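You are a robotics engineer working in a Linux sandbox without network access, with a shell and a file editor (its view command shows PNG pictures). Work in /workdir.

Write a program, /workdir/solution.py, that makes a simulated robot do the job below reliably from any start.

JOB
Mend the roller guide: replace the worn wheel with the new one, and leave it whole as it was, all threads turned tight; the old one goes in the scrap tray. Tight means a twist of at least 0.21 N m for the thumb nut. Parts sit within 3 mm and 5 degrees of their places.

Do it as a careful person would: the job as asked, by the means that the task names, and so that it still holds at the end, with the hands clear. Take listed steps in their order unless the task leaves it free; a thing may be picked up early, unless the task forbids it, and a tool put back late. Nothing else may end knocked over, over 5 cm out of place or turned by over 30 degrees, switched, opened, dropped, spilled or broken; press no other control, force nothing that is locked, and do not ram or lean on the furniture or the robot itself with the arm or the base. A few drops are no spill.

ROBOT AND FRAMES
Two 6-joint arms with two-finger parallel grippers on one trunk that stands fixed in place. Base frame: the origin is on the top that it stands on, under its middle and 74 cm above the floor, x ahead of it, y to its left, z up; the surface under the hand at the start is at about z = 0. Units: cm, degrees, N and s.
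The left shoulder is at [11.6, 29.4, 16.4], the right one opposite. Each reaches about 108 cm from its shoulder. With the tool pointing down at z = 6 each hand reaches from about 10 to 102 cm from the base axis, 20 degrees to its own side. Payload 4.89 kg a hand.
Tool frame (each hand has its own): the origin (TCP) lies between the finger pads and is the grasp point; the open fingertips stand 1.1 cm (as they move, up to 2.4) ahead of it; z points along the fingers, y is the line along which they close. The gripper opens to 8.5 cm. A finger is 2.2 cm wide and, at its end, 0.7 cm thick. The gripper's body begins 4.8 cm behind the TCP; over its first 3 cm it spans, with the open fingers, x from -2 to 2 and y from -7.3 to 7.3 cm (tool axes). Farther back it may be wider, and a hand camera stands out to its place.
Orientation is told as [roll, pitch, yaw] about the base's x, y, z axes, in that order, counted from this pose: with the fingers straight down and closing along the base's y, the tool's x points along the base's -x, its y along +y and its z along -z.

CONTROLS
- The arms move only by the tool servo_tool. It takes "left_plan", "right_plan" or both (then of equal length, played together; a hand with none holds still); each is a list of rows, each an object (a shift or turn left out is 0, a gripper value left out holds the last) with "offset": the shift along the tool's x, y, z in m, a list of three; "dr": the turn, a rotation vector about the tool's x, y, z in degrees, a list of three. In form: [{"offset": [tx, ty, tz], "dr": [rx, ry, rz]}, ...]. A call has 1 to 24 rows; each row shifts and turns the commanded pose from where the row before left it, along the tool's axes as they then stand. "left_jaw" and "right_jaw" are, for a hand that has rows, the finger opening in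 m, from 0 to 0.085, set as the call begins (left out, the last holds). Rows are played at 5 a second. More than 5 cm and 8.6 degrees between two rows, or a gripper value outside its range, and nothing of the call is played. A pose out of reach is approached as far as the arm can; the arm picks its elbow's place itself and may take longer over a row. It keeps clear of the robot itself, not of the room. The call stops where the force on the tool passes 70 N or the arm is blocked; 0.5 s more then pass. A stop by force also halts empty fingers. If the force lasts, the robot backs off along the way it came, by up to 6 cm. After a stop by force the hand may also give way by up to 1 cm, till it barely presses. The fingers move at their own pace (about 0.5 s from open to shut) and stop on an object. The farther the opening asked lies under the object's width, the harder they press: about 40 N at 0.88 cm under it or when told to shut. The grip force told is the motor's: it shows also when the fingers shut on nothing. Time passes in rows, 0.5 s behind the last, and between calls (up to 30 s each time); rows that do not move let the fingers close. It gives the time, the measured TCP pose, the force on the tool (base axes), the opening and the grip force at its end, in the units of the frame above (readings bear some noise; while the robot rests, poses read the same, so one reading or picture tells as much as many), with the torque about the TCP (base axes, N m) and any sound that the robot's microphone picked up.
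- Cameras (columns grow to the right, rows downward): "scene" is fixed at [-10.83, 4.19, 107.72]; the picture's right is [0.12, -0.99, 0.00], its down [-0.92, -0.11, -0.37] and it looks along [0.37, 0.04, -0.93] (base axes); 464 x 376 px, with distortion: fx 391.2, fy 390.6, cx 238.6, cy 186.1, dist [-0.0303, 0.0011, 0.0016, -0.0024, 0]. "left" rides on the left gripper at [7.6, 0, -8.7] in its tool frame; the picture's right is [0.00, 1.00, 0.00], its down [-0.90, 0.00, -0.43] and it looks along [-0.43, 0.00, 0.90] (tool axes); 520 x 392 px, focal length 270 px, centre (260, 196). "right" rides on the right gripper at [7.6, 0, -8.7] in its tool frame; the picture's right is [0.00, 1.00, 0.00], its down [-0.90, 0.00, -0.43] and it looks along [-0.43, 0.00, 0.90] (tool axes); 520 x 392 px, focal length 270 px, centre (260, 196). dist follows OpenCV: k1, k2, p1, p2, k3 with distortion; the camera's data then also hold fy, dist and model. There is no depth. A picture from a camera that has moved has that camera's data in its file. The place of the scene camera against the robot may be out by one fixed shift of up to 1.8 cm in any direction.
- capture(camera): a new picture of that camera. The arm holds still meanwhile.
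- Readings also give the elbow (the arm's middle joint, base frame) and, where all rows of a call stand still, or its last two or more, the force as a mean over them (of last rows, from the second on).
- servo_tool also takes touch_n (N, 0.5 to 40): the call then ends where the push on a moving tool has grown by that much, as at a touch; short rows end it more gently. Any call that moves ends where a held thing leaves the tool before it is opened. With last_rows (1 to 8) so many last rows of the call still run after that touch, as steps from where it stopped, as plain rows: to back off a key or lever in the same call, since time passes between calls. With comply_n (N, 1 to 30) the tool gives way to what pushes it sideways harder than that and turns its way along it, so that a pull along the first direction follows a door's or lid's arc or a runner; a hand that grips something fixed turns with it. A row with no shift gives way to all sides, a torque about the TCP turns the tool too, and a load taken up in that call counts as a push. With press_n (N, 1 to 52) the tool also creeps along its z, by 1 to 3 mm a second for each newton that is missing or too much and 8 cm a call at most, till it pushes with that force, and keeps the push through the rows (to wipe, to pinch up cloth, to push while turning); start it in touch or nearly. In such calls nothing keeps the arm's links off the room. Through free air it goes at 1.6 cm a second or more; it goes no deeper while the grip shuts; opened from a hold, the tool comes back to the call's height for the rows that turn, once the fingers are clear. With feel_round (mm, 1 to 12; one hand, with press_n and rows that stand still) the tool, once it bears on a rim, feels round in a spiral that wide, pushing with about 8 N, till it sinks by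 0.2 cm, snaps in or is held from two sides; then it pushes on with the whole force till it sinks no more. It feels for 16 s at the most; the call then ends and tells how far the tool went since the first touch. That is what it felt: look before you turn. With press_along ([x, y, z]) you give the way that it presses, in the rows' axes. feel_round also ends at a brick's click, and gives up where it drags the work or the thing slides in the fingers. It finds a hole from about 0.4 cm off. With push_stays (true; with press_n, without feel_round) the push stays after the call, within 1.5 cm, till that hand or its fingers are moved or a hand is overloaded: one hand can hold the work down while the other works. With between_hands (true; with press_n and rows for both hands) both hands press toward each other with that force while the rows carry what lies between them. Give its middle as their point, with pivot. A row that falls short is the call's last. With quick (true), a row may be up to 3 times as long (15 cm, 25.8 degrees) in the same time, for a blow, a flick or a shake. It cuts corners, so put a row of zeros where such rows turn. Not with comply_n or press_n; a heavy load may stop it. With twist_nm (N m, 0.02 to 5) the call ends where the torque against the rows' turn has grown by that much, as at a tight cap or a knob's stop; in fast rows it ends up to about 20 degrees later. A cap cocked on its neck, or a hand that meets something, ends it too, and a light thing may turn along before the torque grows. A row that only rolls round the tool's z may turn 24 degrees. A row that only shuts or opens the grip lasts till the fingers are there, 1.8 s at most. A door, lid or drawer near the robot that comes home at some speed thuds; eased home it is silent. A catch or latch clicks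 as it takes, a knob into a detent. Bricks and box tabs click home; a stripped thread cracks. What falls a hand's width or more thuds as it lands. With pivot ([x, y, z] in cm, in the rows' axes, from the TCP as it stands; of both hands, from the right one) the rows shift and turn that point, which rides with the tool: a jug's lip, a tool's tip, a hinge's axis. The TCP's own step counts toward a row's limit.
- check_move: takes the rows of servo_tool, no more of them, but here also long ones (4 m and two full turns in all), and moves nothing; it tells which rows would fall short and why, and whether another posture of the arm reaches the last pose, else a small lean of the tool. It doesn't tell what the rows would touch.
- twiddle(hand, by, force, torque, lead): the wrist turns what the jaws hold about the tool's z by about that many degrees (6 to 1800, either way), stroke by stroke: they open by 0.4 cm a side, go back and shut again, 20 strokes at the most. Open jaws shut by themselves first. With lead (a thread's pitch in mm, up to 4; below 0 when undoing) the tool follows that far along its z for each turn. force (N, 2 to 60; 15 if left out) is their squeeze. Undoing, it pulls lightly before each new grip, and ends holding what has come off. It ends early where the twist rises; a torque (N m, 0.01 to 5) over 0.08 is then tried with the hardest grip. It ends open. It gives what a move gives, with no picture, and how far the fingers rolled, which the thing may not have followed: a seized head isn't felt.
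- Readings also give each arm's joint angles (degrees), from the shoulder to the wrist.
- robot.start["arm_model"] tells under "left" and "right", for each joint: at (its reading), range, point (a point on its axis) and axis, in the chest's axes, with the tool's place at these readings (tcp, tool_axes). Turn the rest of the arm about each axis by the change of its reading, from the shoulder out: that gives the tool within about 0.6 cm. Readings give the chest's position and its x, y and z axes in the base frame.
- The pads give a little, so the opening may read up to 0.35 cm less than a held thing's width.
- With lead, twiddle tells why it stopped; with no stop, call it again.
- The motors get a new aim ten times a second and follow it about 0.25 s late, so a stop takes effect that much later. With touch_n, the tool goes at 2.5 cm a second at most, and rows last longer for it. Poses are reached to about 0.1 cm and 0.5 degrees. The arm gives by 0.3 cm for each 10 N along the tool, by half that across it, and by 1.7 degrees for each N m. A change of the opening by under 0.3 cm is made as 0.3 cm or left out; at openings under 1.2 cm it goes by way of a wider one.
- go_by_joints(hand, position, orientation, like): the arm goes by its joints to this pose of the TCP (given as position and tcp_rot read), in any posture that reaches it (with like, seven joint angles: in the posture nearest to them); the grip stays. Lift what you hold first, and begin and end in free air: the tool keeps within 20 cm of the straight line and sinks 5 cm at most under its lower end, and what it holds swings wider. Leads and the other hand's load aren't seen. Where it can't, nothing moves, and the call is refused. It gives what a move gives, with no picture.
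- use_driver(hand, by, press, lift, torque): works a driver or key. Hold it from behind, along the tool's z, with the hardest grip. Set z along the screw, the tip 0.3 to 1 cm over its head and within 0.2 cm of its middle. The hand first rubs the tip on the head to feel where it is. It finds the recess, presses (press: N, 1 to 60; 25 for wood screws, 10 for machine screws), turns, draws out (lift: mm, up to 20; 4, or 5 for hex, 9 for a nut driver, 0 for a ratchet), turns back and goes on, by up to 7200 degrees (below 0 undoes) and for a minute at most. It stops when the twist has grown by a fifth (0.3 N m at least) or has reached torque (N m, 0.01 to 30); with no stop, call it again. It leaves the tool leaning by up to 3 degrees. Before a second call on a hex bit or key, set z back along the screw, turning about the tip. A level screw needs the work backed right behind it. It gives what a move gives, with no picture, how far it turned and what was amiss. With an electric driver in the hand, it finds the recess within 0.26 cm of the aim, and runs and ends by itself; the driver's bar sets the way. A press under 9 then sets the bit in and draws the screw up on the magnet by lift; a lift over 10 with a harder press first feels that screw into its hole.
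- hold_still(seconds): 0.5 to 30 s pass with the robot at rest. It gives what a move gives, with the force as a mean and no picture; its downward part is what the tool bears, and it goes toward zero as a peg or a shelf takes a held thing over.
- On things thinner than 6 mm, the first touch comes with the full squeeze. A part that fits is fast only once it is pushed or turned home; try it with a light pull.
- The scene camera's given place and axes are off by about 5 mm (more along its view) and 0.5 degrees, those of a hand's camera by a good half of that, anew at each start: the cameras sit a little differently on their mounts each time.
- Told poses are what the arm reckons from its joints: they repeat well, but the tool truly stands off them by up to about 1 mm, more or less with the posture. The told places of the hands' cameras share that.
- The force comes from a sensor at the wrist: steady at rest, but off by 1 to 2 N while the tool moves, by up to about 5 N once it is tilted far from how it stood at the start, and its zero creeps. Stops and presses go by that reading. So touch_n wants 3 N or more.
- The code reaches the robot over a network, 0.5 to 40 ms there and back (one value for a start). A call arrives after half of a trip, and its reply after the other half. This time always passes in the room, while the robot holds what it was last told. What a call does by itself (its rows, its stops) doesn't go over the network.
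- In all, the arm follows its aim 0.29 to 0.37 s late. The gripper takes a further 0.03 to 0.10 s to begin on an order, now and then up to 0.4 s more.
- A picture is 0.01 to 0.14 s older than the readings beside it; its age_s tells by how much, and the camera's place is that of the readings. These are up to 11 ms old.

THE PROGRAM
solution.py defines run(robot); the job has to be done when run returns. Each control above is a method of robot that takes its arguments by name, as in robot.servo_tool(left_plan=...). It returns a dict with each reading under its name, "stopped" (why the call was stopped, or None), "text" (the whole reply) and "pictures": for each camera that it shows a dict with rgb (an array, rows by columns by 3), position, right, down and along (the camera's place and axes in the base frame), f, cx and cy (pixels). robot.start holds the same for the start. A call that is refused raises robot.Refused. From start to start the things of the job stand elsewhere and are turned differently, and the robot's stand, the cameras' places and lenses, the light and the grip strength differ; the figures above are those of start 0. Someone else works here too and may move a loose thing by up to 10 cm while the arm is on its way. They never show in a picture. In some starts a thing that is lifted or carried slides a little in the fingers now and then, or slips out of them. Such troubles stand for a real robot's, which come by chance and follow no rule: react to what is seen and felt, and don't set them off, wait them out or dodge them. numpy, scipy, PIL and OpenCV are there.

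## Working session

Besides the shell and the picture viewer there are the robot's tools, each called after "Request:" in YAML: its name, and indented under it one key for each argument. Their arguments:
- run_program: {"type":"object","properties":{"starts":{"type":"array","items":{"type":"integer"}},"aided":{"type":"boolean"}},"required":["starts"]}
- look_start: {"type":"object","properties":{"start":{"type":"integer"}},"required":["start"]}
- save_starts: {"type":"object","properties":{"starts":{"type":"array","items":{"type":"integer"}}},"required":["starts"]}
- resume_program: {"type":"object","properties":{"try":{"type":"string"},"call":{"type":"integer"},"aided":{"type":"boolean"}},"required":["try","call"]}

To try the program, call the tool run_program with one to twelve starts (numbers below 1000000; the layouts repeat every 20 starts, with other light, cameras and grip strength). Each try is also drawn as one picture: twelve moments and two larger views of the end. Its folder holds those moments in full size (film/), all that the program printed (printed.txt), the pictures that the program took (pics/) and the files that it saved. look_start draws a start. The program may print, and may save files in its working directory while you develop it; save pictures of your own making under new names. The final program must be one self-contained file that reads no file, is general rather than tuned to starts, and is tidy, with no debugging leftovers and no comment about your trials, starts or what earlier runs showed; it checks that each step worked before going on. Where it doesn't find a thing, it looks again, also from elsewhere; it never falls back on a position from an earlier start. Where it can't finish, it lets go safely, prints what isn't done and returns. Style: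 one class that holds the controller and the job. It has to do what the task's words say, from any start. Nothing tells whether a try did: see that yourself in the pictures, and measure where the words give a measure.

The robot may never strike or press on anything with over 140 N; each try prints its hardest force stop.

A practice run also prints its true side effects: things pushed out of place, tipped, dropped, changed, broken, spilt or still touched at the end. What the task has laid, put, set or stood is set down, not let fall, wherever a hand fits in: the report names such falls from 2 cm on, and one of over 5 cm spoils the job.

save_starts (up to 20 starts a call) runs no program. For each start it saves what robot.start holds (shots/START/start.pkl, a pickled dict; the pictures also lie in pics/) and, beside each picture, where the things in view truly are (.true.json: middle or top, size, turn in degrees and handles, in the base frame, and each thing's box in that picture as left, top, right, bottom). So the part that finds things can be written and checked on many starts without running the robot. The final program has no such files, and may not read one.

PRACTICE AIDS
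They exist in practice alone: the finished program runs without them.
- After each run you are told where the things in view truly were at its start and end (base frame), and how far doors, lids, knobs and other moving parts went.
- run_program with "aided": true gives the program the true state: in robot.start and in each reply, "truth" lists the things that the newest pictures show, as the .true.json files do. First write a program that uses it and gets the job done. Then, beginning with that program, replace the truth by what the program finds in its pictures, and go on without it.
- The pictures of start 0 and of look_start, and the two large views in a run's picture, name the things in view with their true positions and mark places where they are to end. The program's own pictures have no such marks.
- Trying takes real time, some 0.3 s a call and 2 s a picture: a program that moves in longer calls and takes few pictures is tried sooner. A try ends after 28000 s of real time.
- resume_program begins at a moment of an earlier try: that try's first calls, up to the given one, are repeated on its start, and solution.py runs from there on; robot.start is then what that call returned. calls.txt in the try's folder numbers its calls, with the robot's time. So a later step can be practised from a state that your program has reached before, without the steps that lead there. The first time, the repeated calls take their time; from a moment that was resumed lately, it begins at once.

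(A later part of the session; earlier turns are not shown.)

```bash
cd /workdir; ls; ls dev; wc -l dev/core.py; diff dev/core.py dev/core_v7.py && echo same; sed -n 1,330p dev/core.py
```

```text
dev
pics
runs
shots
solution.py
start0
all0.png
all1.png
core.py
core_v0.py
core_v1.py
core_v2.py
core_v3.py
core_v4.py
core_v5.py
core_v6.py
core_v7.py
data.py
debug.py
drops.py
ed.py
exp_drop.py
exp_park.py
exp_reach.py
exp_rec.py
exp_slip.py
lf.py
lg.py
lib0.py
lie.py
lr.py
m.png
m2.png
mk.sh
mont.py
off.py
s0.png
st.py
t1.py
t10.py
t11.py
t12.py
t13.py
t14.py
t2.py
t3.py
t4.py
t5.py
t6.py
t7.py
t8.py
t9.py
tr.py
vis.py
1275 dev/core.py
same
"""Mend the roller guide: swap its worn wheel for the new one and build it up again.

Lengths are in cm, angles in degrees, forces in N and torques in N m.
"""
from itertools import chain, combinations
from types import SimpleNamespace

import cv2
import numpy as np
from scipy.spatial.transform import Rotation

# Each kind of thing: size, colour, height of the TCP over its underside in a grasp, opening for it.
KINDS = {
    'guide': ((31.0, 6.4, 11.8), 'assembly', None, None),
    'tray': ((14.0, 11.0, 3.5), 'red', None, None),
    'bar': ((30.0, 2.8, 1.2), 'pale', 2.6, 5.0),
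    'nut': ((3.1, 3.1, 2.4), 'blue', 3.1, 4.6),
    'wheel': ((5.2, 5.2, 2.2), 'orange', 2.87, 7.0),
    'worn wheel': ((5.2, 5.2, 2.2), 'brown', 2.87, 6.8),
    'spacer': ((2.2, 2.2, 1.8), 'black', 2.92, 4.0),
}
LOOK_ALIKES = {'nut': ('nut',), 'bar': ('guide',), 'wheel': ('wheel', 'worn wheel'), 'worn wheel': ('wheel',),
               'spacer': ('worn wheel', 'spacer')}
PINS, STUDS = (-7.4, 0.0, 7.4), (-13.2, 13.2)      # along the guide, from its middle
PIN_TOP, STUD_TOP, TRAY_FLOOR = 9.0, 10.2, 0.4
LOWER_SEAT, SPACER_SEAT, UPPER_SEAT, BAR_SEAT, NUT_SEAT = 1.9, 4.1, 5.9, 8.2, 9.4
PITCH = 0.125                                      # of the studs' thread
STROKE = 330.0                                     # one roll of the wrist
TIGHT = 0.32                                       # twist for the nuts; the job asks for 0.21
HOVER = 16.5                                       # a TCP this high carries a part over the guide
LEAN_BACK, LEAN_ON = -22.0, 55.0                   # how far a hand at the table may pitch
AHEAD = 42.0                                       # no swing of an arm goes farther ahead than this
TALL = 27.0                                        # height assumed for what stands about unnamed
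REACH, EASY_REACH = (26.5, 91.0), (28.5, 81.0)     # of a hand pointing down, from its arm's base
LOOKOUTS = ((33, 5, 0), (28, 5, 180), (30, -22, -90), (24, 24, 90), (42, -15, 90), (40, 18, 0))
MAP_CORNER, MAP_CELL, MAP_SHAPE = np.array([-20.0, -65.0]), 0.5, (200, 260)
UP = np.array([0.0, 0.0, 1.0])
DOWN = np.diag([-1.0, 1.0, -1.0])                  # the tool's axes at zero roll, pitch and yaw
STILL = {'offset': [0.0, 0.0, 0.0], 'dr': [0.0, 0.0, 0.0]}


class GuideMender:
    """The controller and the job. The right hand does the fitting; the left helps with reach."""

    Mishap = type('Mishap', (Exception,), {'__doc__': 'A step went wrong and can be tried again.'})

    def __init__(self, robot):
        self.robot = robot
        self.state = robot.start
        self.hand = 'right'
        self.held = None
        self.empty = 0.0                                           # an opening under this means a slip
        self.knocks = 0
        self.mount = {'left': np.zeros(6), 'right': np.zeros(6)}   # each camera's shift and turn
        self.bare = np.zeros(MAP_SHAPE, bool)                      # where bare table has been seen
        self.tall = None                                           # distance to tall things
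        self.guide = self.thing('guide', 'roller guide')
        self.tray = self.thing('tray', 'scrap tray')
        self.bar = self.thing('bar', 'tie bar', (0.0, BAR_SEAT))
        self.nuts = [self.thing('nut', f'thumb nut {i + 1}', (along, NUT_SEAT))
                     for i, along in enumerate(STUDS)]
        self.new = self.thing('wheel', 'new wheel')
        self.rollers = [self.thing(kind, name, (along, height)) for along in PINS for kind, name, height in (
            ('wheel', 'upper wheel', UPPER_SEAT), ('spacer', 'spacer', SPACER_SEAT),
            ('wheel', 'lower wheel', LOWER_SEAT))]
        self.things = [self.guide, self.tray, self.bar, self.new] + self.nuts + self.rollers

    # ------------------------------------------------------------------ the job

    def run(self):
        todo = ['find the things, take the guide apart, swap the wheel and build it up again']
        try:
            worn, above = self.prepare()
            stack = self.nuts + [self.bar] + above
            steps = [(f'take off the {part.name}', self.set_aside, part) for part in stack]
            steps += [('put the worn wheel in the tray', self.scrap, worn)]
            steps += [(f'fit the {part.name}', self.fit, part) for part in [self.new] + stack[::-1]]
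            todo = [text for text, _, _ in steps] + ['check the guide']
            for text, action, part in steps:
                self.persist(action, part)
                print(f'Done: {todo.pop(0)}.')
            self.final_check()
            print('The guide is mended.')
        except (RuntimeError, ValueError, self.Mishap, self.robot.Refused) as error:
            print(f'Stopped: {error}. Not done: {"; ".join(todo)}.')
        self.withdraw()

    def prepare(self):
        """Find everything and plan the parking; gives the worn wheel and the parts over it."""
        for self.hand in ('left', 'right'):
            self.go([*self.tool()[0][:2], 42.0], self.yaw())
        self.hand = 'left'
        self.use('right')
        self.survey()
        along, height = self.new.seat = self.worn_seat(self.calibrate())
        worn = self.thing('worn wheel', 'worn wheel', self.new.seat)
        above = [part for part in self.rollers if part.seat[0] == along and part.seat[1] > height]
        self.things = [thing for thing in self.things if thing is self.new or thing.seat != worn.seat] + [worn]
        self.map_tall_things()
        for part in [self.bar] + above + self.nuts:
            if not self.choose_spot(part):
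                raise RuntimeError(f'there is no free place for the {part.name}')
        return worn, above

    def persist(self, action, part):
        """Do a step; after a mishap get back to a safe state and try it again."""
        for _ in range(7):
            try:
                return action(part)
            except self.Mishap as mishap:
                print(f'With the {part.name}: {mishap}.')
            try:
                self.back_off()
            except self.Mishap as mishap:
                print(f'While backing off: {mishap}.')
        raise RuntimeError(f'too many mishaps with the {part.name}')

    def set_aside(self, part):
        self.recover(part)
        if part.mounted:
            self.fetch(part, 'right')
            self.park()

    def scrap(self, worn):
        self.find(self.tray)
        self.fetch(worn, self.hand_for(self.tray.point))
        self.put_in_tray()
        self.rise(9.5)
        self.tray.lost = not self.sight([self.look()], self.tray)
        self.find(self.tray)
        if self.outside(self.tray, worn.point) > -2.0:
            worn.lost = True
            raise self.Mishap('it does not lie in the tray')

    def fit(self, part):
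        self.recover(part)
        self.locate_guide()
        self.fetch(part, 'right')
        if part.kind == 'nut':
            self.screw_on()
        else:
            self.slide_on()
        if not self.sits_right(part, self.locate_guide()):
            raise self.Mishap('it does not sit in its place')

    def final_check(self):
        view = self.locate_guide(aside=5.0)
        for part in [self.bar] + self.nuts:
            if not self.sits_right(part, view):
                raise RuntimeError(f'the {part.name} does not sit in its place')
        if self.tread_shades(view).min() < 0.6:
            raise RuntimeError('the guide does not show six good wheels')

    def back_off(self):
        """Get the hand clear and empty; what it holds is set down."""
        if self.held and self.held.mounted:
            self.release()
        if self.held is None:
            self.set_jaw(min(self.width() + 1.0, 8.5))
        self.rise()
        self.lean(0.0)
        if self.held:
            self.park()

    def withdraw(self):
        """End with the hand empty and high; a part that finds no place is set down where the hand is."""
        for step in (self.back_off, self.let_go):
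            try:
                step()
            except (RuntimeError, ValueError, self.Mishap, self.robot.Refused) as error:
                print(f'While withdrawing: {error}.')

    def let_go(self):
        if self.held:
            self.lower(self.held.hold - 0.5, touch=4)
            self.release()
        self.rise(32.0)

    # ------------------------------------------------------------------ taking and putting

    def fetch(self, part, hand):
        """Get a part into that hand, off the guide or off the table, if need be by the other hand."""
        self.recover(part)
        if part.mounted:
            self.locate_guide()
            self.use(hand)
            part.point, part.axes = self.on_guide(*part.seat), self.guide.axes
            return self.unscrew(part) if part.kind == 'nut' else self.slide_off(part)
        if self.pick_up(part, hand):
            return
        if self.pick_up(part, 'left' if hand == 'right' else 'right'):
            self.park()
            if self.pick_up(part, hand):
                return
        raise RuntimeError(f'the {part.name} is out of reach')

    def pick_up(self, part, hand):
        """Take a part from the table after a close look; False if this hand cannot get at it."""
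        for _ in range(4):
            yaw = self.grasp_yaw(part, hand, part.point)
            if yaw is None:
                return False
            aim = part.point + part.hold * UP
            self.go(aim + 7.0 * UP, yaw, part.opening)
            if not self.sight([self.look()], part):
                part.lost = True
                raise self.Mishap('it is no longer where it was')
            if np.linalg.norm(part.point + part.hold * UP - aim) < 2.0:
                break
        if part.kind == 'bar':
            yaw = self.nearest(self.yaw_of(part.axes), 180, yaw)
        part.tried.append((aim, yaw))
        self.close_in(part, part.point, yaw, 3.0)
        part.seen, part.tried = self.see_in_hand(), []
        self.rise(part.hold + 5.0)
        return True

    def slide_off(self, part):
        seat = part.point
        yaw = self.nearest(self.yaw_of(self.guide.axes), 180, self.heading(seat))
        self.go([*seat[:2], HOVER], yaw, part.opening)
        self.close_in(part, seat, yaw, max(3.0, 13.0 - seat[2] - part.hold))
        part.mounted = False
        if self.shift([(self.entry(part) + 0.8 - seat[2]) * UP], 0.5, touch_n=18):
            raise self.Mishap('it jams on the guide')
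        self.rise()

    def close_in(self, part, point, yaw, above):
        """Come down on a part with care, grip it and note how it lies in the hand."""
        aim = point + part.hold * UP
        self.settle(aim + above * UP, self.turned(yaw) @ DOWN)
        zero = self.force()
        if self.lower(aim[2], touch=8):
            part.mounted, part.lost = False, True
            raise self.Mishap('the fingers met something')
        self.grip(part)
        if part.mounted:
            self.ease(zero)
        tcp, axes = self.tool()
        offset = axes.T @ (point - tcp) * [1.0, 0.0, 1.0]
        lie = self.nearest(yaw, 180, self.yaw_of(part.axes)) - yaw if part.kind == 'bar' else 0.0
        part.grasp, part.seen = (offset, DOWN @ self.turned(lie)), None

    def grip(self, part, squeeze=0.7):
        """Shut the fingers on a part and check its width; a fallen part may lie any way round."""
        opening = (part.size.min() if part.lost else part.size[1]) - squeeze
        self.held, self.empty = None, opening + 0.25
        self.set_jaw(opening)
        if self.width() < self.empty or not (part.lost or abs(self.width() - part.size[1] + 0.05) < 0.3):
            part.mounted, part.lost = False, True
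            raise self.Mishap('the fingers did not get it')
        self.held = part

    def release(self):
        part, self.held = self.held, None
        self.set_jaw(part.opening)
        if self.width() < part.opening - 0.4:
            self.set_jaw(part.opening)

    def park(self, lean=0.0):
        """Set the held part down on a free spot, with the hand pitched by that much if there is room."""
        part = self.held
        for _ in range(10):
            if not self.choose_spot(part, lean):
                lean = max(lean - 20.0, 0.0)
                continue
            point, yaw = part.spot
            yaw = self.nearest(yaw, 360, self.heading(point))
            if self.can_reach(point + part.hold * UP, yaw, lean):
                self.go(point + (part.hold + 4.0) * UP, yaw)
                self.lean(lean)
                standing = self.set_down(0.0)
                self.lean(0.0)
                if standing:
                    return
            self.bare &= self.outside(part, self.map_cells(), at=(point, self.turned(yaw))) > 1.0
        raise RuntimeError(f'there is no free place for the {part.name}')

    def put_in_tray(self):
        worn = self.held
        for _ in range(3):
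            aim = self.tray.point + TRAY_FLOOR * UP
            yaw = self.grasp_yaw(worn, self.hand, aim)
            if yaw is None:
                raise RuntimeError('the tray is out of reach')
            self.go(aim + 9.0 * UP, yaw)
            if not self.sight([self.look()], self.tray):
                self.tray.lost = True
                raise self.Mishap('the tray is no longer where it was')
            if np.linalg.norm((self.tray.point - aim)[:2]) < 1.5:
                break
        if not self.set_down(TRAY_FLOOR):
            raise self.Mishap('it did not reach the floor of the tray')

    def set_down(self, floor):
        """Lower the held part until it stands and let go; False if something is in the way."""
        part = self.held
        height = floor + part.hold
        if (not self.lower(floor + 1.2, touch=4, gently=[height, height - 1.2])
                or self.tool()[0][2] > height + (1.6 if part.lost else 1.0)):
            self.rise(height + 5.0)
            return False
        point, axes = self.held_pose()
        part.point, part.axes = np.array([*point[:2], floor]), self.turned(self.yaw_of(axes))
        self.release()
        self.rise(height + 5.0)
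        return True

    # ------------------------------------------------------------------ lost parts

    def recover(self, part):
        """Find a part that has fallen or been moved, and get it to stand free on the table."""
        if not part.lost:
            return
        self.locate_guide()
        for attempt in range(8):
            lie = self.search(part)
            if lie is None or self.over_pin(part, lie.middle, 0.8):
                part.mounted, part.lost = True, False          # it has to be felt for on its pin
                return
            part.point = lie.middle * [1, 1, 0]
            if lie.tilt == 0 and self.sight(lie.views, part) and (attempt > 2 or self.has_room(part)):
                return
            part.lost = True
            if part.kind == 'bar' or not self.set_upright(part, lie):
                self.drag_clear(part, lie)
        raise RuntimeError(f'the {part.name} cannot be stood upright')

    def over_pin(self, part, point, within):
        return part.seat is not None and np.linalg.norm((point - self.on_guide(*part.seat))[:2]) < within
```

```bash
cd /workdir; sed -n 330,800p dev/core.py
```

```text
        return part.seat is not None and np.linalg.norm((point - self.on_guide(*part.seat))[:2]) < within

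    def search(self, part):
        """Examine whatever might be the part, nearest to its last place first."""
        tried = []
        for view in chain(self.views_of(part.point, TALL + 2.5), self.lookouts()):
            for blob in sorted(self.blobs(view, part), key=lambda blob: np.linalg.norm(blob.point - part.point)):
                if (self.on_map(self.tall, blob.point) > -1.0 and 0.0 < blob.point[0] < AHEAD + 15.0
                        and all(np.linalg.norm(blob.point - other) > 2.0 for other in tried)):
                    tried.append(blob.point)
                    lie = self.examine(part, blob.point)
                    if lie:
                        return lie
        return None

    def examine(self, part, point):
        """Look from all sides: the middle of a part there, its tilt and the way that its top points."""
        self.use(self.hand_for(point))
        shots = []
        for view in self.views_of(point, HOVER + 1.0):
            blobs = [blob for blob in self.blobs(view, part) if np.linalg.norm(blob.point - point) < 4.5]
            if blobs:
                shots.append((view, min(blobs, key=lambda blob: np.linalg.norm(blob.point - point))))
        if len(shots) < 2:
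            return None
        if part.kind == 'bar':
            whole = min((blob for _, blob in shots), key=lambda blob: abs(blob.length - part.size[0]))
            return SimpleNamespace(views=[view for view, _ in shots], middle=whole.point + UP, tilt=0,
                                   way=whole.yaw + 90)
        middle, misses = self.crossing(shots)
        if len(shots) > 3 and misses.max() > 0.3 * part.size[0]:
            shots = min(map(list, combinations(shots, 3)), key=lambda three: self.crossing(three)[1].max())
            middle, misses = self.crossing(shots)
        views = [view for view, _ in shots]
        tilts = (0, 53, 90) if part.kind != 'spacer' else (0,) if self.shows_bore(views, middle + 0.75 * UP) else (90,)
        tilt, way, misfit = self.resting_pose(part, middle, shots, tilts)
        if part.kind == 'nut' and self.shows_metal(views, middle + 1.3 * UP):
            tilt = 180
        elif part.kind == 'nut' and tilt == 90 and self.shows_metal(views, middle + self.turned(way)[:, 0] * 1.3):
            way += 180
        posts = [self.on_guide(along, middle[2]) for along in PINS + STUDS if along != part.seat[0]]
        plausible = (misfit + 0.22 * misses.max() / part.size[0] < 0.2 and -1.0 < middle[2] < 13.0
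                     and (part.kind != 'spacer' or np.linalg.norm(posts - middle, axis=1).min() > 1.5))
        return SimpleNamespace(views=views, middle=middle, tilt=tilt, way=way) if plausible else None

    @staticmethod
    def crossing(shots):
        """The point where the lines of sight to some patches cross, and by how much each misses it."""
        across = np.array([np.eye(3) - np.outer(blob.ray, blob.ray) for _, blob in shots])
        eyes = np.array([view.eye for view, _ in shots])
        middle = np.linalg.solve(across.sum(axis=0), np.einsum('nij,nj->i', across, eyes))
        return middle, np.linalg.norm(np.einsum('nij,nj->ni', across, middle - eyes), axis=1)

    def resting_pose(self, part, middle, shots, tilts):
        """Of the ways in which a round part can rest, the one whose outlines are as wide as those seen."""
        poses = [(tilt, way) for tilt in tilts for way in (range(0, 360, 10) if tilt else [0])]
        frames = Rotation.from_euler('yz', poses, degrees=True).as_matrix()
        half = {'nut': 0.55, 'spacer': 0.9}.get(part.kind, 0.85)
        drums = middle + self.drum(part.size[0] / 2, -half, half) @ frames.transpose(0, 2, 1)
        gauges = self.circle(1.0, 0.0, 24)[0][:12, :2].T
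        excess = np.hstack([np.ptp(blob.outline @ gauges, axis=0) / np.ptp(self.project(view, drums) @ gauges, axis=1)
                            for view, blob in shots]) - 1
        misfit = np.abs(excess - np.clip(np.median(excess, axis=1, keepdims=True), -0.15, 0.1)).mean(axis=1)
        return (*poses[misfit.argmin()], misfit.min())

    def shows_metal(self, views, point):
        """Is a nut's bare boss at that point, rather than its blue knob or the table?"""
        return np.mean([self.sample(1 - view.colours['table'] - view.colours['blue'],
                                    self.project(view, point[None, None])) for view in views]) > 0.5

    def shows_bore(self, views, point):
        """Is there a dark hole at that point, as in the top of a spacer that stands?"""
        rings = point + np.array([self.circle(radius, 0.0, 24)[0] for radius in (0.25, 0.8)])
        shades = [self.sample(view.rgb, self.project(view, rings)).mean(axis=2) for view in views]
        return np.median([np.median(hole) / (np.median(face) + 1.0) for hole, face in shades]) < 0.7

    def has_room(self, part):
        """Can the fingers get at a part where it stands?"""
        yaws = self.yaw_of(part.axes) + np.arange(0, 360, 180 if part.kind == 'bar' else 15)
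        hands = self.placed(self.body(None, part.opening), [part.point + part.hold * UP] * len(yaws), yaws)
        return self.gaps(hands, part)[0].max() > 0.2 and self.gaps(part.point[None], part)[0] > part.size[1] / 2

    def grasps(self, part, lie):
        """The untried ways to take a fallen part, the best first: those across its rim can right it."""
        grasps = []
        for turn in range(0, 360, 15 if lie.tilt in (0, 180) else 45):
            yaw = self.within_roll(lie.way + 180 + turn, lie.middle)
            rights = turn == 0 or lie.tilt == 180 or (turn == 180 and lie.tilt == 90 and part.kind != 'nut')
            lean = min(lie.tilt, LEAN_ON) * rights
            for back in (0.0, LEAN_BACK) if lie.tilt == 180 else (0.0,):
                axes = self.turned(yaw) @ self.rotation([0.0, back, 0.0])
                aim = lie.middle + axes[:, 2] * max(1.5, (2.5 - back / 100 - lie.middle[2]) / axes[2, 2])
                near, tall = self.gaps(aim + self.body(None, part.opening) @ axes.T, part)
                tried = any(np.linalg.norm(aim - at) < 1.5 and abs(yaw - angle) < 40 for at, angle in part.tried)
                askew = lie.tilt % 180 > 0 and turn % 90 > 0
                merit = 2 * min(near, tall + 1.0, 0.6) + (lean - back) / 60 - 0.5 * askew
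                if near > -0.8 and not tried:
                    grasps.append((merit - abs(yaw - self.heading(aim)) / 2000, aim, yaw, back, lean))
        return [grasp[1:] for grasp in sorted(grasps, key=lambda grasp: -grasp[0])]

    def set_upright(self, part, lie):
        """Pick up a fallen part, turn it toward upright and park it; False if the hand cannot get at it."""
        grasp = next((grasp for grasp in self.grasps(part, lie) if self.can_reach(*grasp[:3])), None)
        if grasp is None:
            return False
        aim, yaw, back, lean = grasp
        part.tried.append((aim, yaw))
        self.go([*aim[:2], HOVER], yaw, part.opening)
        self.lean(back)
        if self.lower(aim[2], touch=6):
            self.shift([0.2 * UP], 0.2)
        self.grip(part)
        part.grasp, part.tried = (self.tool()[1].T @ (lie.middle - self.tool()[0]), DOWN), []
        if self.shift([5.0 * UP], 0.5, touch_n=18):
            self.release()
            raise self.Mishap('it is caught on something')
        self.lean(0.0)
        self.park(lean)
        return True

    def drag_clear(self, part, lie):
        """Press on a part with the shut fingers and draw it sideways into the open."""
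        ways = (lie.way if part.kind == 'bar' else self.yaw_of(self.guide.axes) + 90) + np.repeat([0, 180], 3)
        goals = part.point + np.tile([5.0, 3.5, 2.0], 2)[:, None] * self.turned(ways)[:, :, 0]
        best = np.minimum(*self.gaps(self.placed(self.footprint(part), goals, ways + 90), part)).argmax()
        self.go([*part.point[:2], HOVER], self.within_roll(ways[best] + 180, part.point), 1.5)
        if not self.lower(2.9, touch=5):
            raise self.Mishap('the fingers did not get it')
        press = 10 if part.kind == 'bar' else 4
        self.play([STILL] * 3, press_n=press)
        self.shift([goals[best] - part.point], 0.3, press_n=press)
        part.point = goals[best]
        self.rise()

    # ------------------------------------------------------------------ fitting

    def entry(self, part):
        """The height at which a part's underside meets its pin or stud."""
        return STUD_TOP if part.kind in ('nut', 'bar') else PIN_TOP

    def present(self, yaw):
        """Bring the held part upright just over its pin, provided that it still lies as it was gripped."""
        part = self.held
        aim = self.on_guide(part.seat[0], self.entry(part))
        self.go([*aim[:2], HOVER], yaw)
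        seen = self.see_in_hand()
        if seen and part.seen and abs((seen[0] - part.seen[0]) @ [0.82, 0.0, 0.57]) > 0.15:
            raise self.Mishap('it has slid in the fingers')
        offset, lie = part.grasp
        axes = self.turned(self.nearest(yaw, 180, self.yaw_of(self.held_pose()[1]))) @ lie.T
        self.settle(aim + 0.7 * UP - axes @ offset, axes)

    def slide_on(self):
        part = self.held
        seat = self.on_guide(*part.seat)
        yaw = self.yaw_of(self.guide.axes)
        if part.kind == 'bar':
            yaw = self.nearest(yaw + self.yaw() - self.yaw_of(self.held_pose()[1]), 360, self.heading(seat))
        self.present(yaw)
        zero = self.force()
        home = self.tool()[0][2] - self.held_pose()[0][2] + seat[2]
        marks = [home, home + self.entry(part) - seat[2]] + [home + PIN_TOP - BAR_SEAT] * (part.kind == 'bar')
        for _ in range(4):
            if not self.lower(home - 0.6, touch=6, gently=marks):
                raise self.Mishap('it found no seat')
            if self.tool()[0][2] < home + 0.3:
                break
            if not self.ease(zero):
                self.play([STILL] * 3, press_n=6, feel_round=4)
                self.ease(zero)
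        if self.tool()[0][2] > home + (0.6 if part.kind == 'bar' else 1.0):
            raise self.Mishap('it does not go on')
        part.mounted = True
        self.release()
        self.rise()

    def unscrew(self, nut):
        seat = self.on_guide(*nut.seat)
        yaw = self.heading(seat) - STROKE / 2
        self.go([*seat[:2], HOVER], yaw, nut.opening)
        self.close_in(nut, seat, yaw, 3.0)
        for stroke in range(14):
            if stroke:
                self.regrip(nut, STROKE, -0.25)
            slow = 0.0 if stroke else 30.0
            self.play(self.roll(-slow, 5.0, PITCH) + self.roll(slow - STROKE, 23.8, PITCH))
            if not self.holds_fast():
                nut.mounted = False
                return self.rise()
        raise RuntimeError(f'the {nut.name} does not come off')

    def screw_on(self):
        nut = self.held
        self.present(self.heading(self.on_guide(*nut.seat)) + STROKE / 2)
        self.start_thread(nut)
        stud = self.on_guide(nut.seat[0], self.held_pose()[0][2] - 0.25 + nut.hold)
        self.release()
        self.settle(stud, self.turned(self.yaw()) @ DOWN)
        turned = STROKE
        for _ in range(14):
            self.regrip(nut, self.yaw() - self.heading(stud) - STROKE / 2)
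            start = self.yaw()
            seated = self.play(self.roll(STROKE, 23.8 if turned < 1500 else 14.0, PITCH), twist_nm=0.15)
            turned += start - self.yaw()
            if seated and self.tighten(nut):
                self.release()
                return self.rise()
        raise self.Mishap('it does not come tight')

    def start_thread(self, nut):
        """Set the nut on its stud and turn it about its own axis until the thread holds it."""
        zero = self.force()
        contact = self.tool()[0][2] - 0.7
        if not self.lower(contact - 0.7, touch=4, gently=[contact]):
            raise self.Mishap('it did not meet its stud')
        self.ease(zero)
        offset, lie = nut.grasp
        count = int(np.ceil(STROKE / 8.0))
        turn = -STROKE / count * lie[:, 2]
        row = self.row(offset - self.rotation(turn) @ offset, turn)
        self.play([row] * count, press_n=4)
        if not self.holds_fast():
            raise self.Mishap('the thread did not take')
        nut.mounted = True

    def tighten(self, nut):
        """Turn on in small steps with a hard grip until two of them in a row meet the full twist."""
        self.regrip(nut, self.yaw() - self.heading(self.tool()[0]) - 60.0, squeeze=1.0)
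        zero, twists = self.twist(), [0.0]
        for _ in range(30):
            self.play(self.roll(2.5, 2.5, PITCH) + [STILL])
            twists.append(self.twist() - max(zero, 0.0))
            if min(twists[-2:]) > TIGHT:
                return True
        return False

    def regrip(self, nut, by, rise=0.0, squeeze=0.7):
        """Let go of a nut on its stud, roll the wrist by that much and take hold again."""
        self.held = None
        self.set_jaw(nut.opening - 0.3)
        self.play([self.row(-rise * UP)] + self.roll(by, 23.8))
        self.grip(nut, squeeze)

    def holds_fast(self):
        """Pull lightly on the held nut, and stay so: does its thread hold it back?"""
        self.play([STILL] * 2)
        before = self.force()[2]
        self.play([self.row(-0.25 * UP)] + [STILL] * 3)
        return self.force()[2] < before - 2.5

    def ease(self, zero):
        """Give way to a sideways load on the hand; tells whether there was one."""
        self.play([STILL] * 2)
        load = (self.force() - zero) * [1.0, 1.0, 0.0]
        if np.linalg.norm(load) < 2.0:
            return False
        self.shift([np.clip(0.015 * load, -0.25, 0.25)], 0.2)
        return True

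    # ------------------------------------------------------------------ room to work

    def map_tall_things(self):
        """Whatever hides the table and is none of the known things counts as tall."""
        cells = self.map_cells()
        blocked = ~self.bare & (self.outside(self.guide, cells, (4.5, 1.5)) > 0)
        for thing in (self.tray, self.new):
            blocked &= self.outside(thing, cells) > 1.3 * thing.size[2]
        blocked = cv2.morphologyEx(blocked.astype(np.uint8), cv2.MORPH_OPEN, np.ones((5, 5), np.uint8))
        for middle, radius in ((np.zeros(2), 7.0), (self.arm('left')[0], 10.0), (self.arm('right')[0], 10.0)):
            blocked |= np.linalg.norm(cells[..., :2] - middle, axis=2) < radius
        self.tall = MAP_CELL * (cv2.distanceTransform(1 - blocked, cv2.DIST_L2, 5)
                                - cv2.distanceTransform(blocked, cv2.DIST_L2, 5))

    def map_cells(self):
        flat = MAP_CORNER + MAP_CELL * np.moveaxis(np.indices(MAP_SHAPE), 0, -1)
        return np.dstack([flat, np.zeros(MAP_SHAPE)])

    def on_map(self, layer, points):
        index = np.clip(np.rint((points[..., :2] - MAP_CORNER) / MAP_CELL), 0, np.array(MAP_SHAPE) - 1)
        return layer[index[..., 0].astype(int), index[..., 1].astype(int)]

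    def outside(self, thing, points, wider=(0.0, 0.0), at=None):
        """How far points lie outside a thing's footprint (negative: inside)."""
        point, axes = at or (thing.point, thing.axes)
        local = (points[..., :2] - point[:2]) @ axes[:2, :2]
        if thing.size[0] == thing.size[1]:
            return np.linalg.norm(local, axis=-1) - thing.size[0] / 2
        over = np.abs(local) - thing.size[:2] / 2 - wider
        return np.linalg.norm(np.maximum(over, 0), axis=-1) + np.minimum(over.max(axis=-1), 0)

    def body(self, part, opening):
        """Points on the gripper, its camera, the wrist and a part in it, about the TCP at zero yaw."""
        half = opening / 2
        finger = ((half, -2.4), (half + 0.8, -2.4), (half + 1.6, 0.0), (min(half + 3.2, 7.3), 2.4), (7.3, 4.8),
                  (3.5, 4.8))
        points = [(x, side * y, z) for x in (-1.4, 1.4) for side in (-1, 1) for y, z in finger]
        points += [(x, y, 7.0) for x in (-10.0, -7.0, -4.0, 4.0) for y in (-2.0, 2.0)]
        points += [(4.5, y, z) for y in (-4.5, 4.5) for z in (13.0, 18.0, 24.0, 30.0)]
        if part:
            points += list(self.footprint(part) - (part.hold + 0.5) * UP)
        return np.array(points)

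    def footprint(self, part, wider=0.0):
        length, width = part.size[:2] / 2 + wider
        if part.kind != 'bar':
            return np.vstack([self.circle(length, 0.0, 12)[0], np.zeros(3)])
        return np.array([(x, y, 0.0) for x in np.linspace(-length, length, 15) for y in (-width, width)])

    def placed(self, shape, points, yaws):
        """A shape's points for each of the poses."""
        return np.asarray(points)[:, None] + shape @ self.turned(yaws).transpose(0, 2, 1)

    def gaps(self, points, part=None, spots=False):
        """The room that each set of points leaves to the known things, and to the tall ones."""
        near = np.full(points.shape[:-1], 20.0)
        for thing in self.things:
            if thing is part or thing is self.held:
                continue
            places = [(thing.point, thing.axes)] if not (thing.mounted or thing.point is None) else []
            if spots and thing.spot:
                places.append((thing.spot[0], self.turned(thing.spot[1])))
            for place in places:
                aside = self.outside(thing, points, at=place)
                if thing is self.tray and not spots:
                    aside = np.abs(aside + 0.15) - 0.15        # the hand may go down between its walls
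                near = np.minimum(near, np.maximum(aside, points[..., 2] - place[0][2] - thing.size[2]))
        tall = points[..., 2] - TALL
        if self.tall is not None:
            tall = np.maximum(tall, self.on_map(self.tall, points))
        return near.min(axis=-1), tall.min(axis=-1)

    def wrist_room(self, hand, points, lean=0.0):
        """The room that tall things leave to an arm's wrist when its hand is down at these points."""
        side = np.sign(self.arm(hand)[1])
        wrist = np.array([(x, side * y, 0.0) for x in np.linspace(-15.0, 0.5 * lean - 6.0, 5)
                          for y in (-17.0, -8.0, 4.0)])
        wrist = self.placed(wrist, points, self.heading(points, hand))
        return np.where(wrist[..., 0] > 20.0, self.on_map(self.tall, wrist), 20.0).min(axis=-1)

    def grasp_yaw(self, part, hand, point):
        """The best yaw for that hand to hold a part at that point, or None; takes the hand into use."""
        if not self.in_reach(hand, point):
            return None
        self.use(hand)
        middle, lie = self.heading(point), self.yaw_of(part.axes)
        yaws = self.nearest(lie + np.arange(0, 360, 180 if part.kind == 'bar' else 15), 360, middle)
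        yaws = np.clip(yaws, middle - 170, middle + 170)
        aim = point + part.hold * UP
        near, tall = self.gaps(self.placed(self.body(None, part.opening), [aim] * len(yaws), yaws), part)
        merit = (2 * np.minimum(near, 1.5) + np.minimum(tall, 3.0) - np.abs(yaws - middle) / 400
                 + 0.6 * np.isclose(self.nearest(yaws, 360, lie), lie))
        for at, failed in part.tried:
            merit -= 3.0 * (np.linalg.norm(at - aim) < 1.5) * (np.abs(self.nearest(yaws, 180, failed) - failed) < 25)
        return next((yaw for yaw in yaws[np.argsort(-merit)][:12] if self.can_reach(aim, yaw)), None)

    def choose_spot(self, part, lean=0.0):
        """Reserve a bare place with room for the hand, near the guide and best in reach of both; False if none."""
        cells = self.map_cells()[::3, ::3].reshape(-1, 3)
        cells = cells[self.on_map(self.bare, cells) & (cells[:, 0] > 11.0) & (cells[:, 0] < AHEAD + 5.0)]
        wrists = cells + 0.4 * lean * self.turned(self.heading(cells))[:, :, 0]
        cells = cells[self.in_reach(self.hand, cells, EASY_REACH)
                      & self.in_reach(self.hand if lean else 'right', wrists, EASY_REACH)]
        across = self.yaw_of(self.guide.axes)
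        cost = np.abs((cells - self.on_guide(*part.seat)) @ self.guide.axes) @ [0.08, 0.05, 0.0]
        room = np.minimum(self.wrist_room('right', cells), self.wrist_room(self.hand, cells, lean))
        cost += (1.5 if lean else 0.25) * np.maximum(-room, 0.0)
        cost += (1.0 if part.lost else 20.0) * ~self.in_reach('left', cells, EASY_REACH)
        body = self.body(None, part.opening) @ self.rotation([0.0, lean, 0.0]).T + part.hold * UP
        any_way = np.vstack([body, body @ self.turned(90.0)]) if part.lost and not lean else body
        turns = across + np.arange(-90, 91, 15 if part.kind == 'bar' else 45)
        best = (-np.inf, None)
        for yaws in [self.heading(cells)] if lean else np.outer(turns, np.ones(len(cells))):
            foot, rooms = self.placed(self.footprint(part, 0.8), cells, yaws), []
            for hand, spots in ((body, False), (any_way, True)):
                near, tall = self.gaps(foot, part, spots)
                rooms.append(np.minimum.reduce([near - 1.2, tall,
                                                *self.gaps(self.placed(hand, cells, yaws), part, spots)]))
            merit = np.minimum(rooms[1], 8.0 if part.lost else 2.5) - 5.0 * (rooms[1] < 0.3) - cost
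            merit -= np.abs(yaws - across) / 300
            merit[~self.on_map(self.bare, foot).all(axis=1) | (rooms[0] < 0.3)] = -np.inf
            if merit.max(initial=-np.inf) > best[0]:
                best = (merit.max(), (cells[merit.argmax()], yaws[merit.argmax()]))
        part.spot = best[1]
        return part.spot is not None

    def hand_for(self, point):
        right_does = self.in_reach('right', point, np.mean([REACH, EASY_REACH], axis=0))
        return 'right' if right_does or not self.in_reach('left', point) else 'left'

    # ------------------------------------------------------------------ finding things

    def survey(self):
        """Look over the table until the guide, the tray and the new wheel have been seen."""
        wanted, views = [self.guide, self.tray, self.new], []
        for view in self.lookouts():
            views.append(view)
            if len(views) > 2:
                wanted = [thing for thing in wanted if not self.sight(views, thing)]
            if not wanted:
                return
        raise RuntimeError(f'the {wanted[0].name} is nowhere to be seen')

    def lookouts(self):
        for x, y, yaw in LOOKOUTS:
            point = np.array([x, y if self.hand == 'right' else -y, 40.0])
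            yaw = self.nearest(yaw if self.hand == 'right' else -yaw, 360, self.heading(point))
            self.go(point, yaw, 8.5)
            yield self.look()

    def views_of(self, point, height):
        """Slanting views of a point from four sides, from higher up where something tall is near."""
        for turn in (45, 135, -45, -135):
            for aside in (6.0, 0.0, 12.0):
                yaw = self.heading(point) + turn
                at = point * [1, 1, 0] + self.turned(yaw) @ [-aside, 0.0, height]
                if self.gaps(self.placed(self.body(None, 8.5), [at], [yaw]))[1][0] < 1.0:
                    at[2] = TALL + 3.5
                yaw = self.within_roll(yaw, at)
                if self.in_reach(self.hand, at) and self.can_reach(at, yaw, above=0.0):
                    self.go(at, yaw, 8.5)
                    yield self.look()
                    break

    def find(self, thing):
        """Look for the guide or the tray, if lost, from over its last place and then all over the table."""
        views = chain(self.views_of(thing.point, TALL + 2.5), self.lookouts())
        if thing.lost and not any(self.sight([view], thing) for view in views):
            raise RuntimeError(f'the {thing.name} is nowhere to be seen')

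    def calibrate(self):
        """Fit the camera's seat on the hand to views of the whole guide; gives a slanting view."""
        across, views = self.yaw_of(self.guide.axes), []
        for along, aside, z, turn in ((0.0, 0.0, 21.0, 90), (0.0, 0.0, 21.0, 0), (STUDS[1], 0.0, 17.5, 0),
                                      (0.0, 5.0, 21.0, -90), (0.0, 0.0, 21.0, -180), (STUDS[0], 0.0, 17.5, -180)):
            point = self.on_guide(along, z, aside)
            self.go(point, self.within_roll(across + turn, point), 8.5)
            views.append(self.look())
        found = self.match(views, self.guide, [1, 1, 0, 0, 0, 2], mount=[0.4] * 3 + [0.5] * 3, reach=10)
        if found.score < 0.25:
            raise RuntimeError('the guide does not look as it should')
        self.guide.point, self.guide.axes, self.mount[self.hand] = found.point, found.axes, found.mount
        views[3].eye, views[3].axes = self.camera(views[3], found.mount)
        return views[3]

    def locate_guide(self, aside=0.0):
        """Measure the guide afresh from its side, searching for it if it has been moved."""
        self.use('right')
        for _ in range(3):
            self.find(self.guide)
            turn = 90 if self.yaw() > self.yaw_of(self.guide.axes) and not aside else -90
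            point = self.on_guide(0.0, 21.0, aside)
            self.go(point, self.within_roll(self.yaw_of(self.guide.axes) + turn, point))
            view, before = self.look(), self.guide.point
            self.guide.lost = not self.sight([view], self.guide)
            if not self.guide.lost and np.linalg.norm(self.guide.point - before) < 1.0:
                return view
        raise RuntimeError('the guide cannot be measured')

    def tread_shades(self, view):
        """How orange each wheel's tread is against the others, by pin and level."""
        shades = np.zeros((3, 2))
        for i, along in enumerate(PINS):
            for j, z in enumerate((LOWER_SEAT, UPPER_SEAT)):
                rim, normals = self.circle(2.6, 1.1, 36)
                rim = rim + self.on_guide(along, z)
                facing = normals @ (self.guide.axes[:, 1] * np.sign((view.eye - rim[0]) @ self.guide.axes[:, 1]))
                rgb = self.sample(view.rgb, self.project(view, rim[facing > 0.85])[None])[0]
                shades[i, j] = np.median(rgb[:, 0] - rgb[:, 2])
        return shades / np.median(shades, axis=0)

    def worn_seat(self, view):
```

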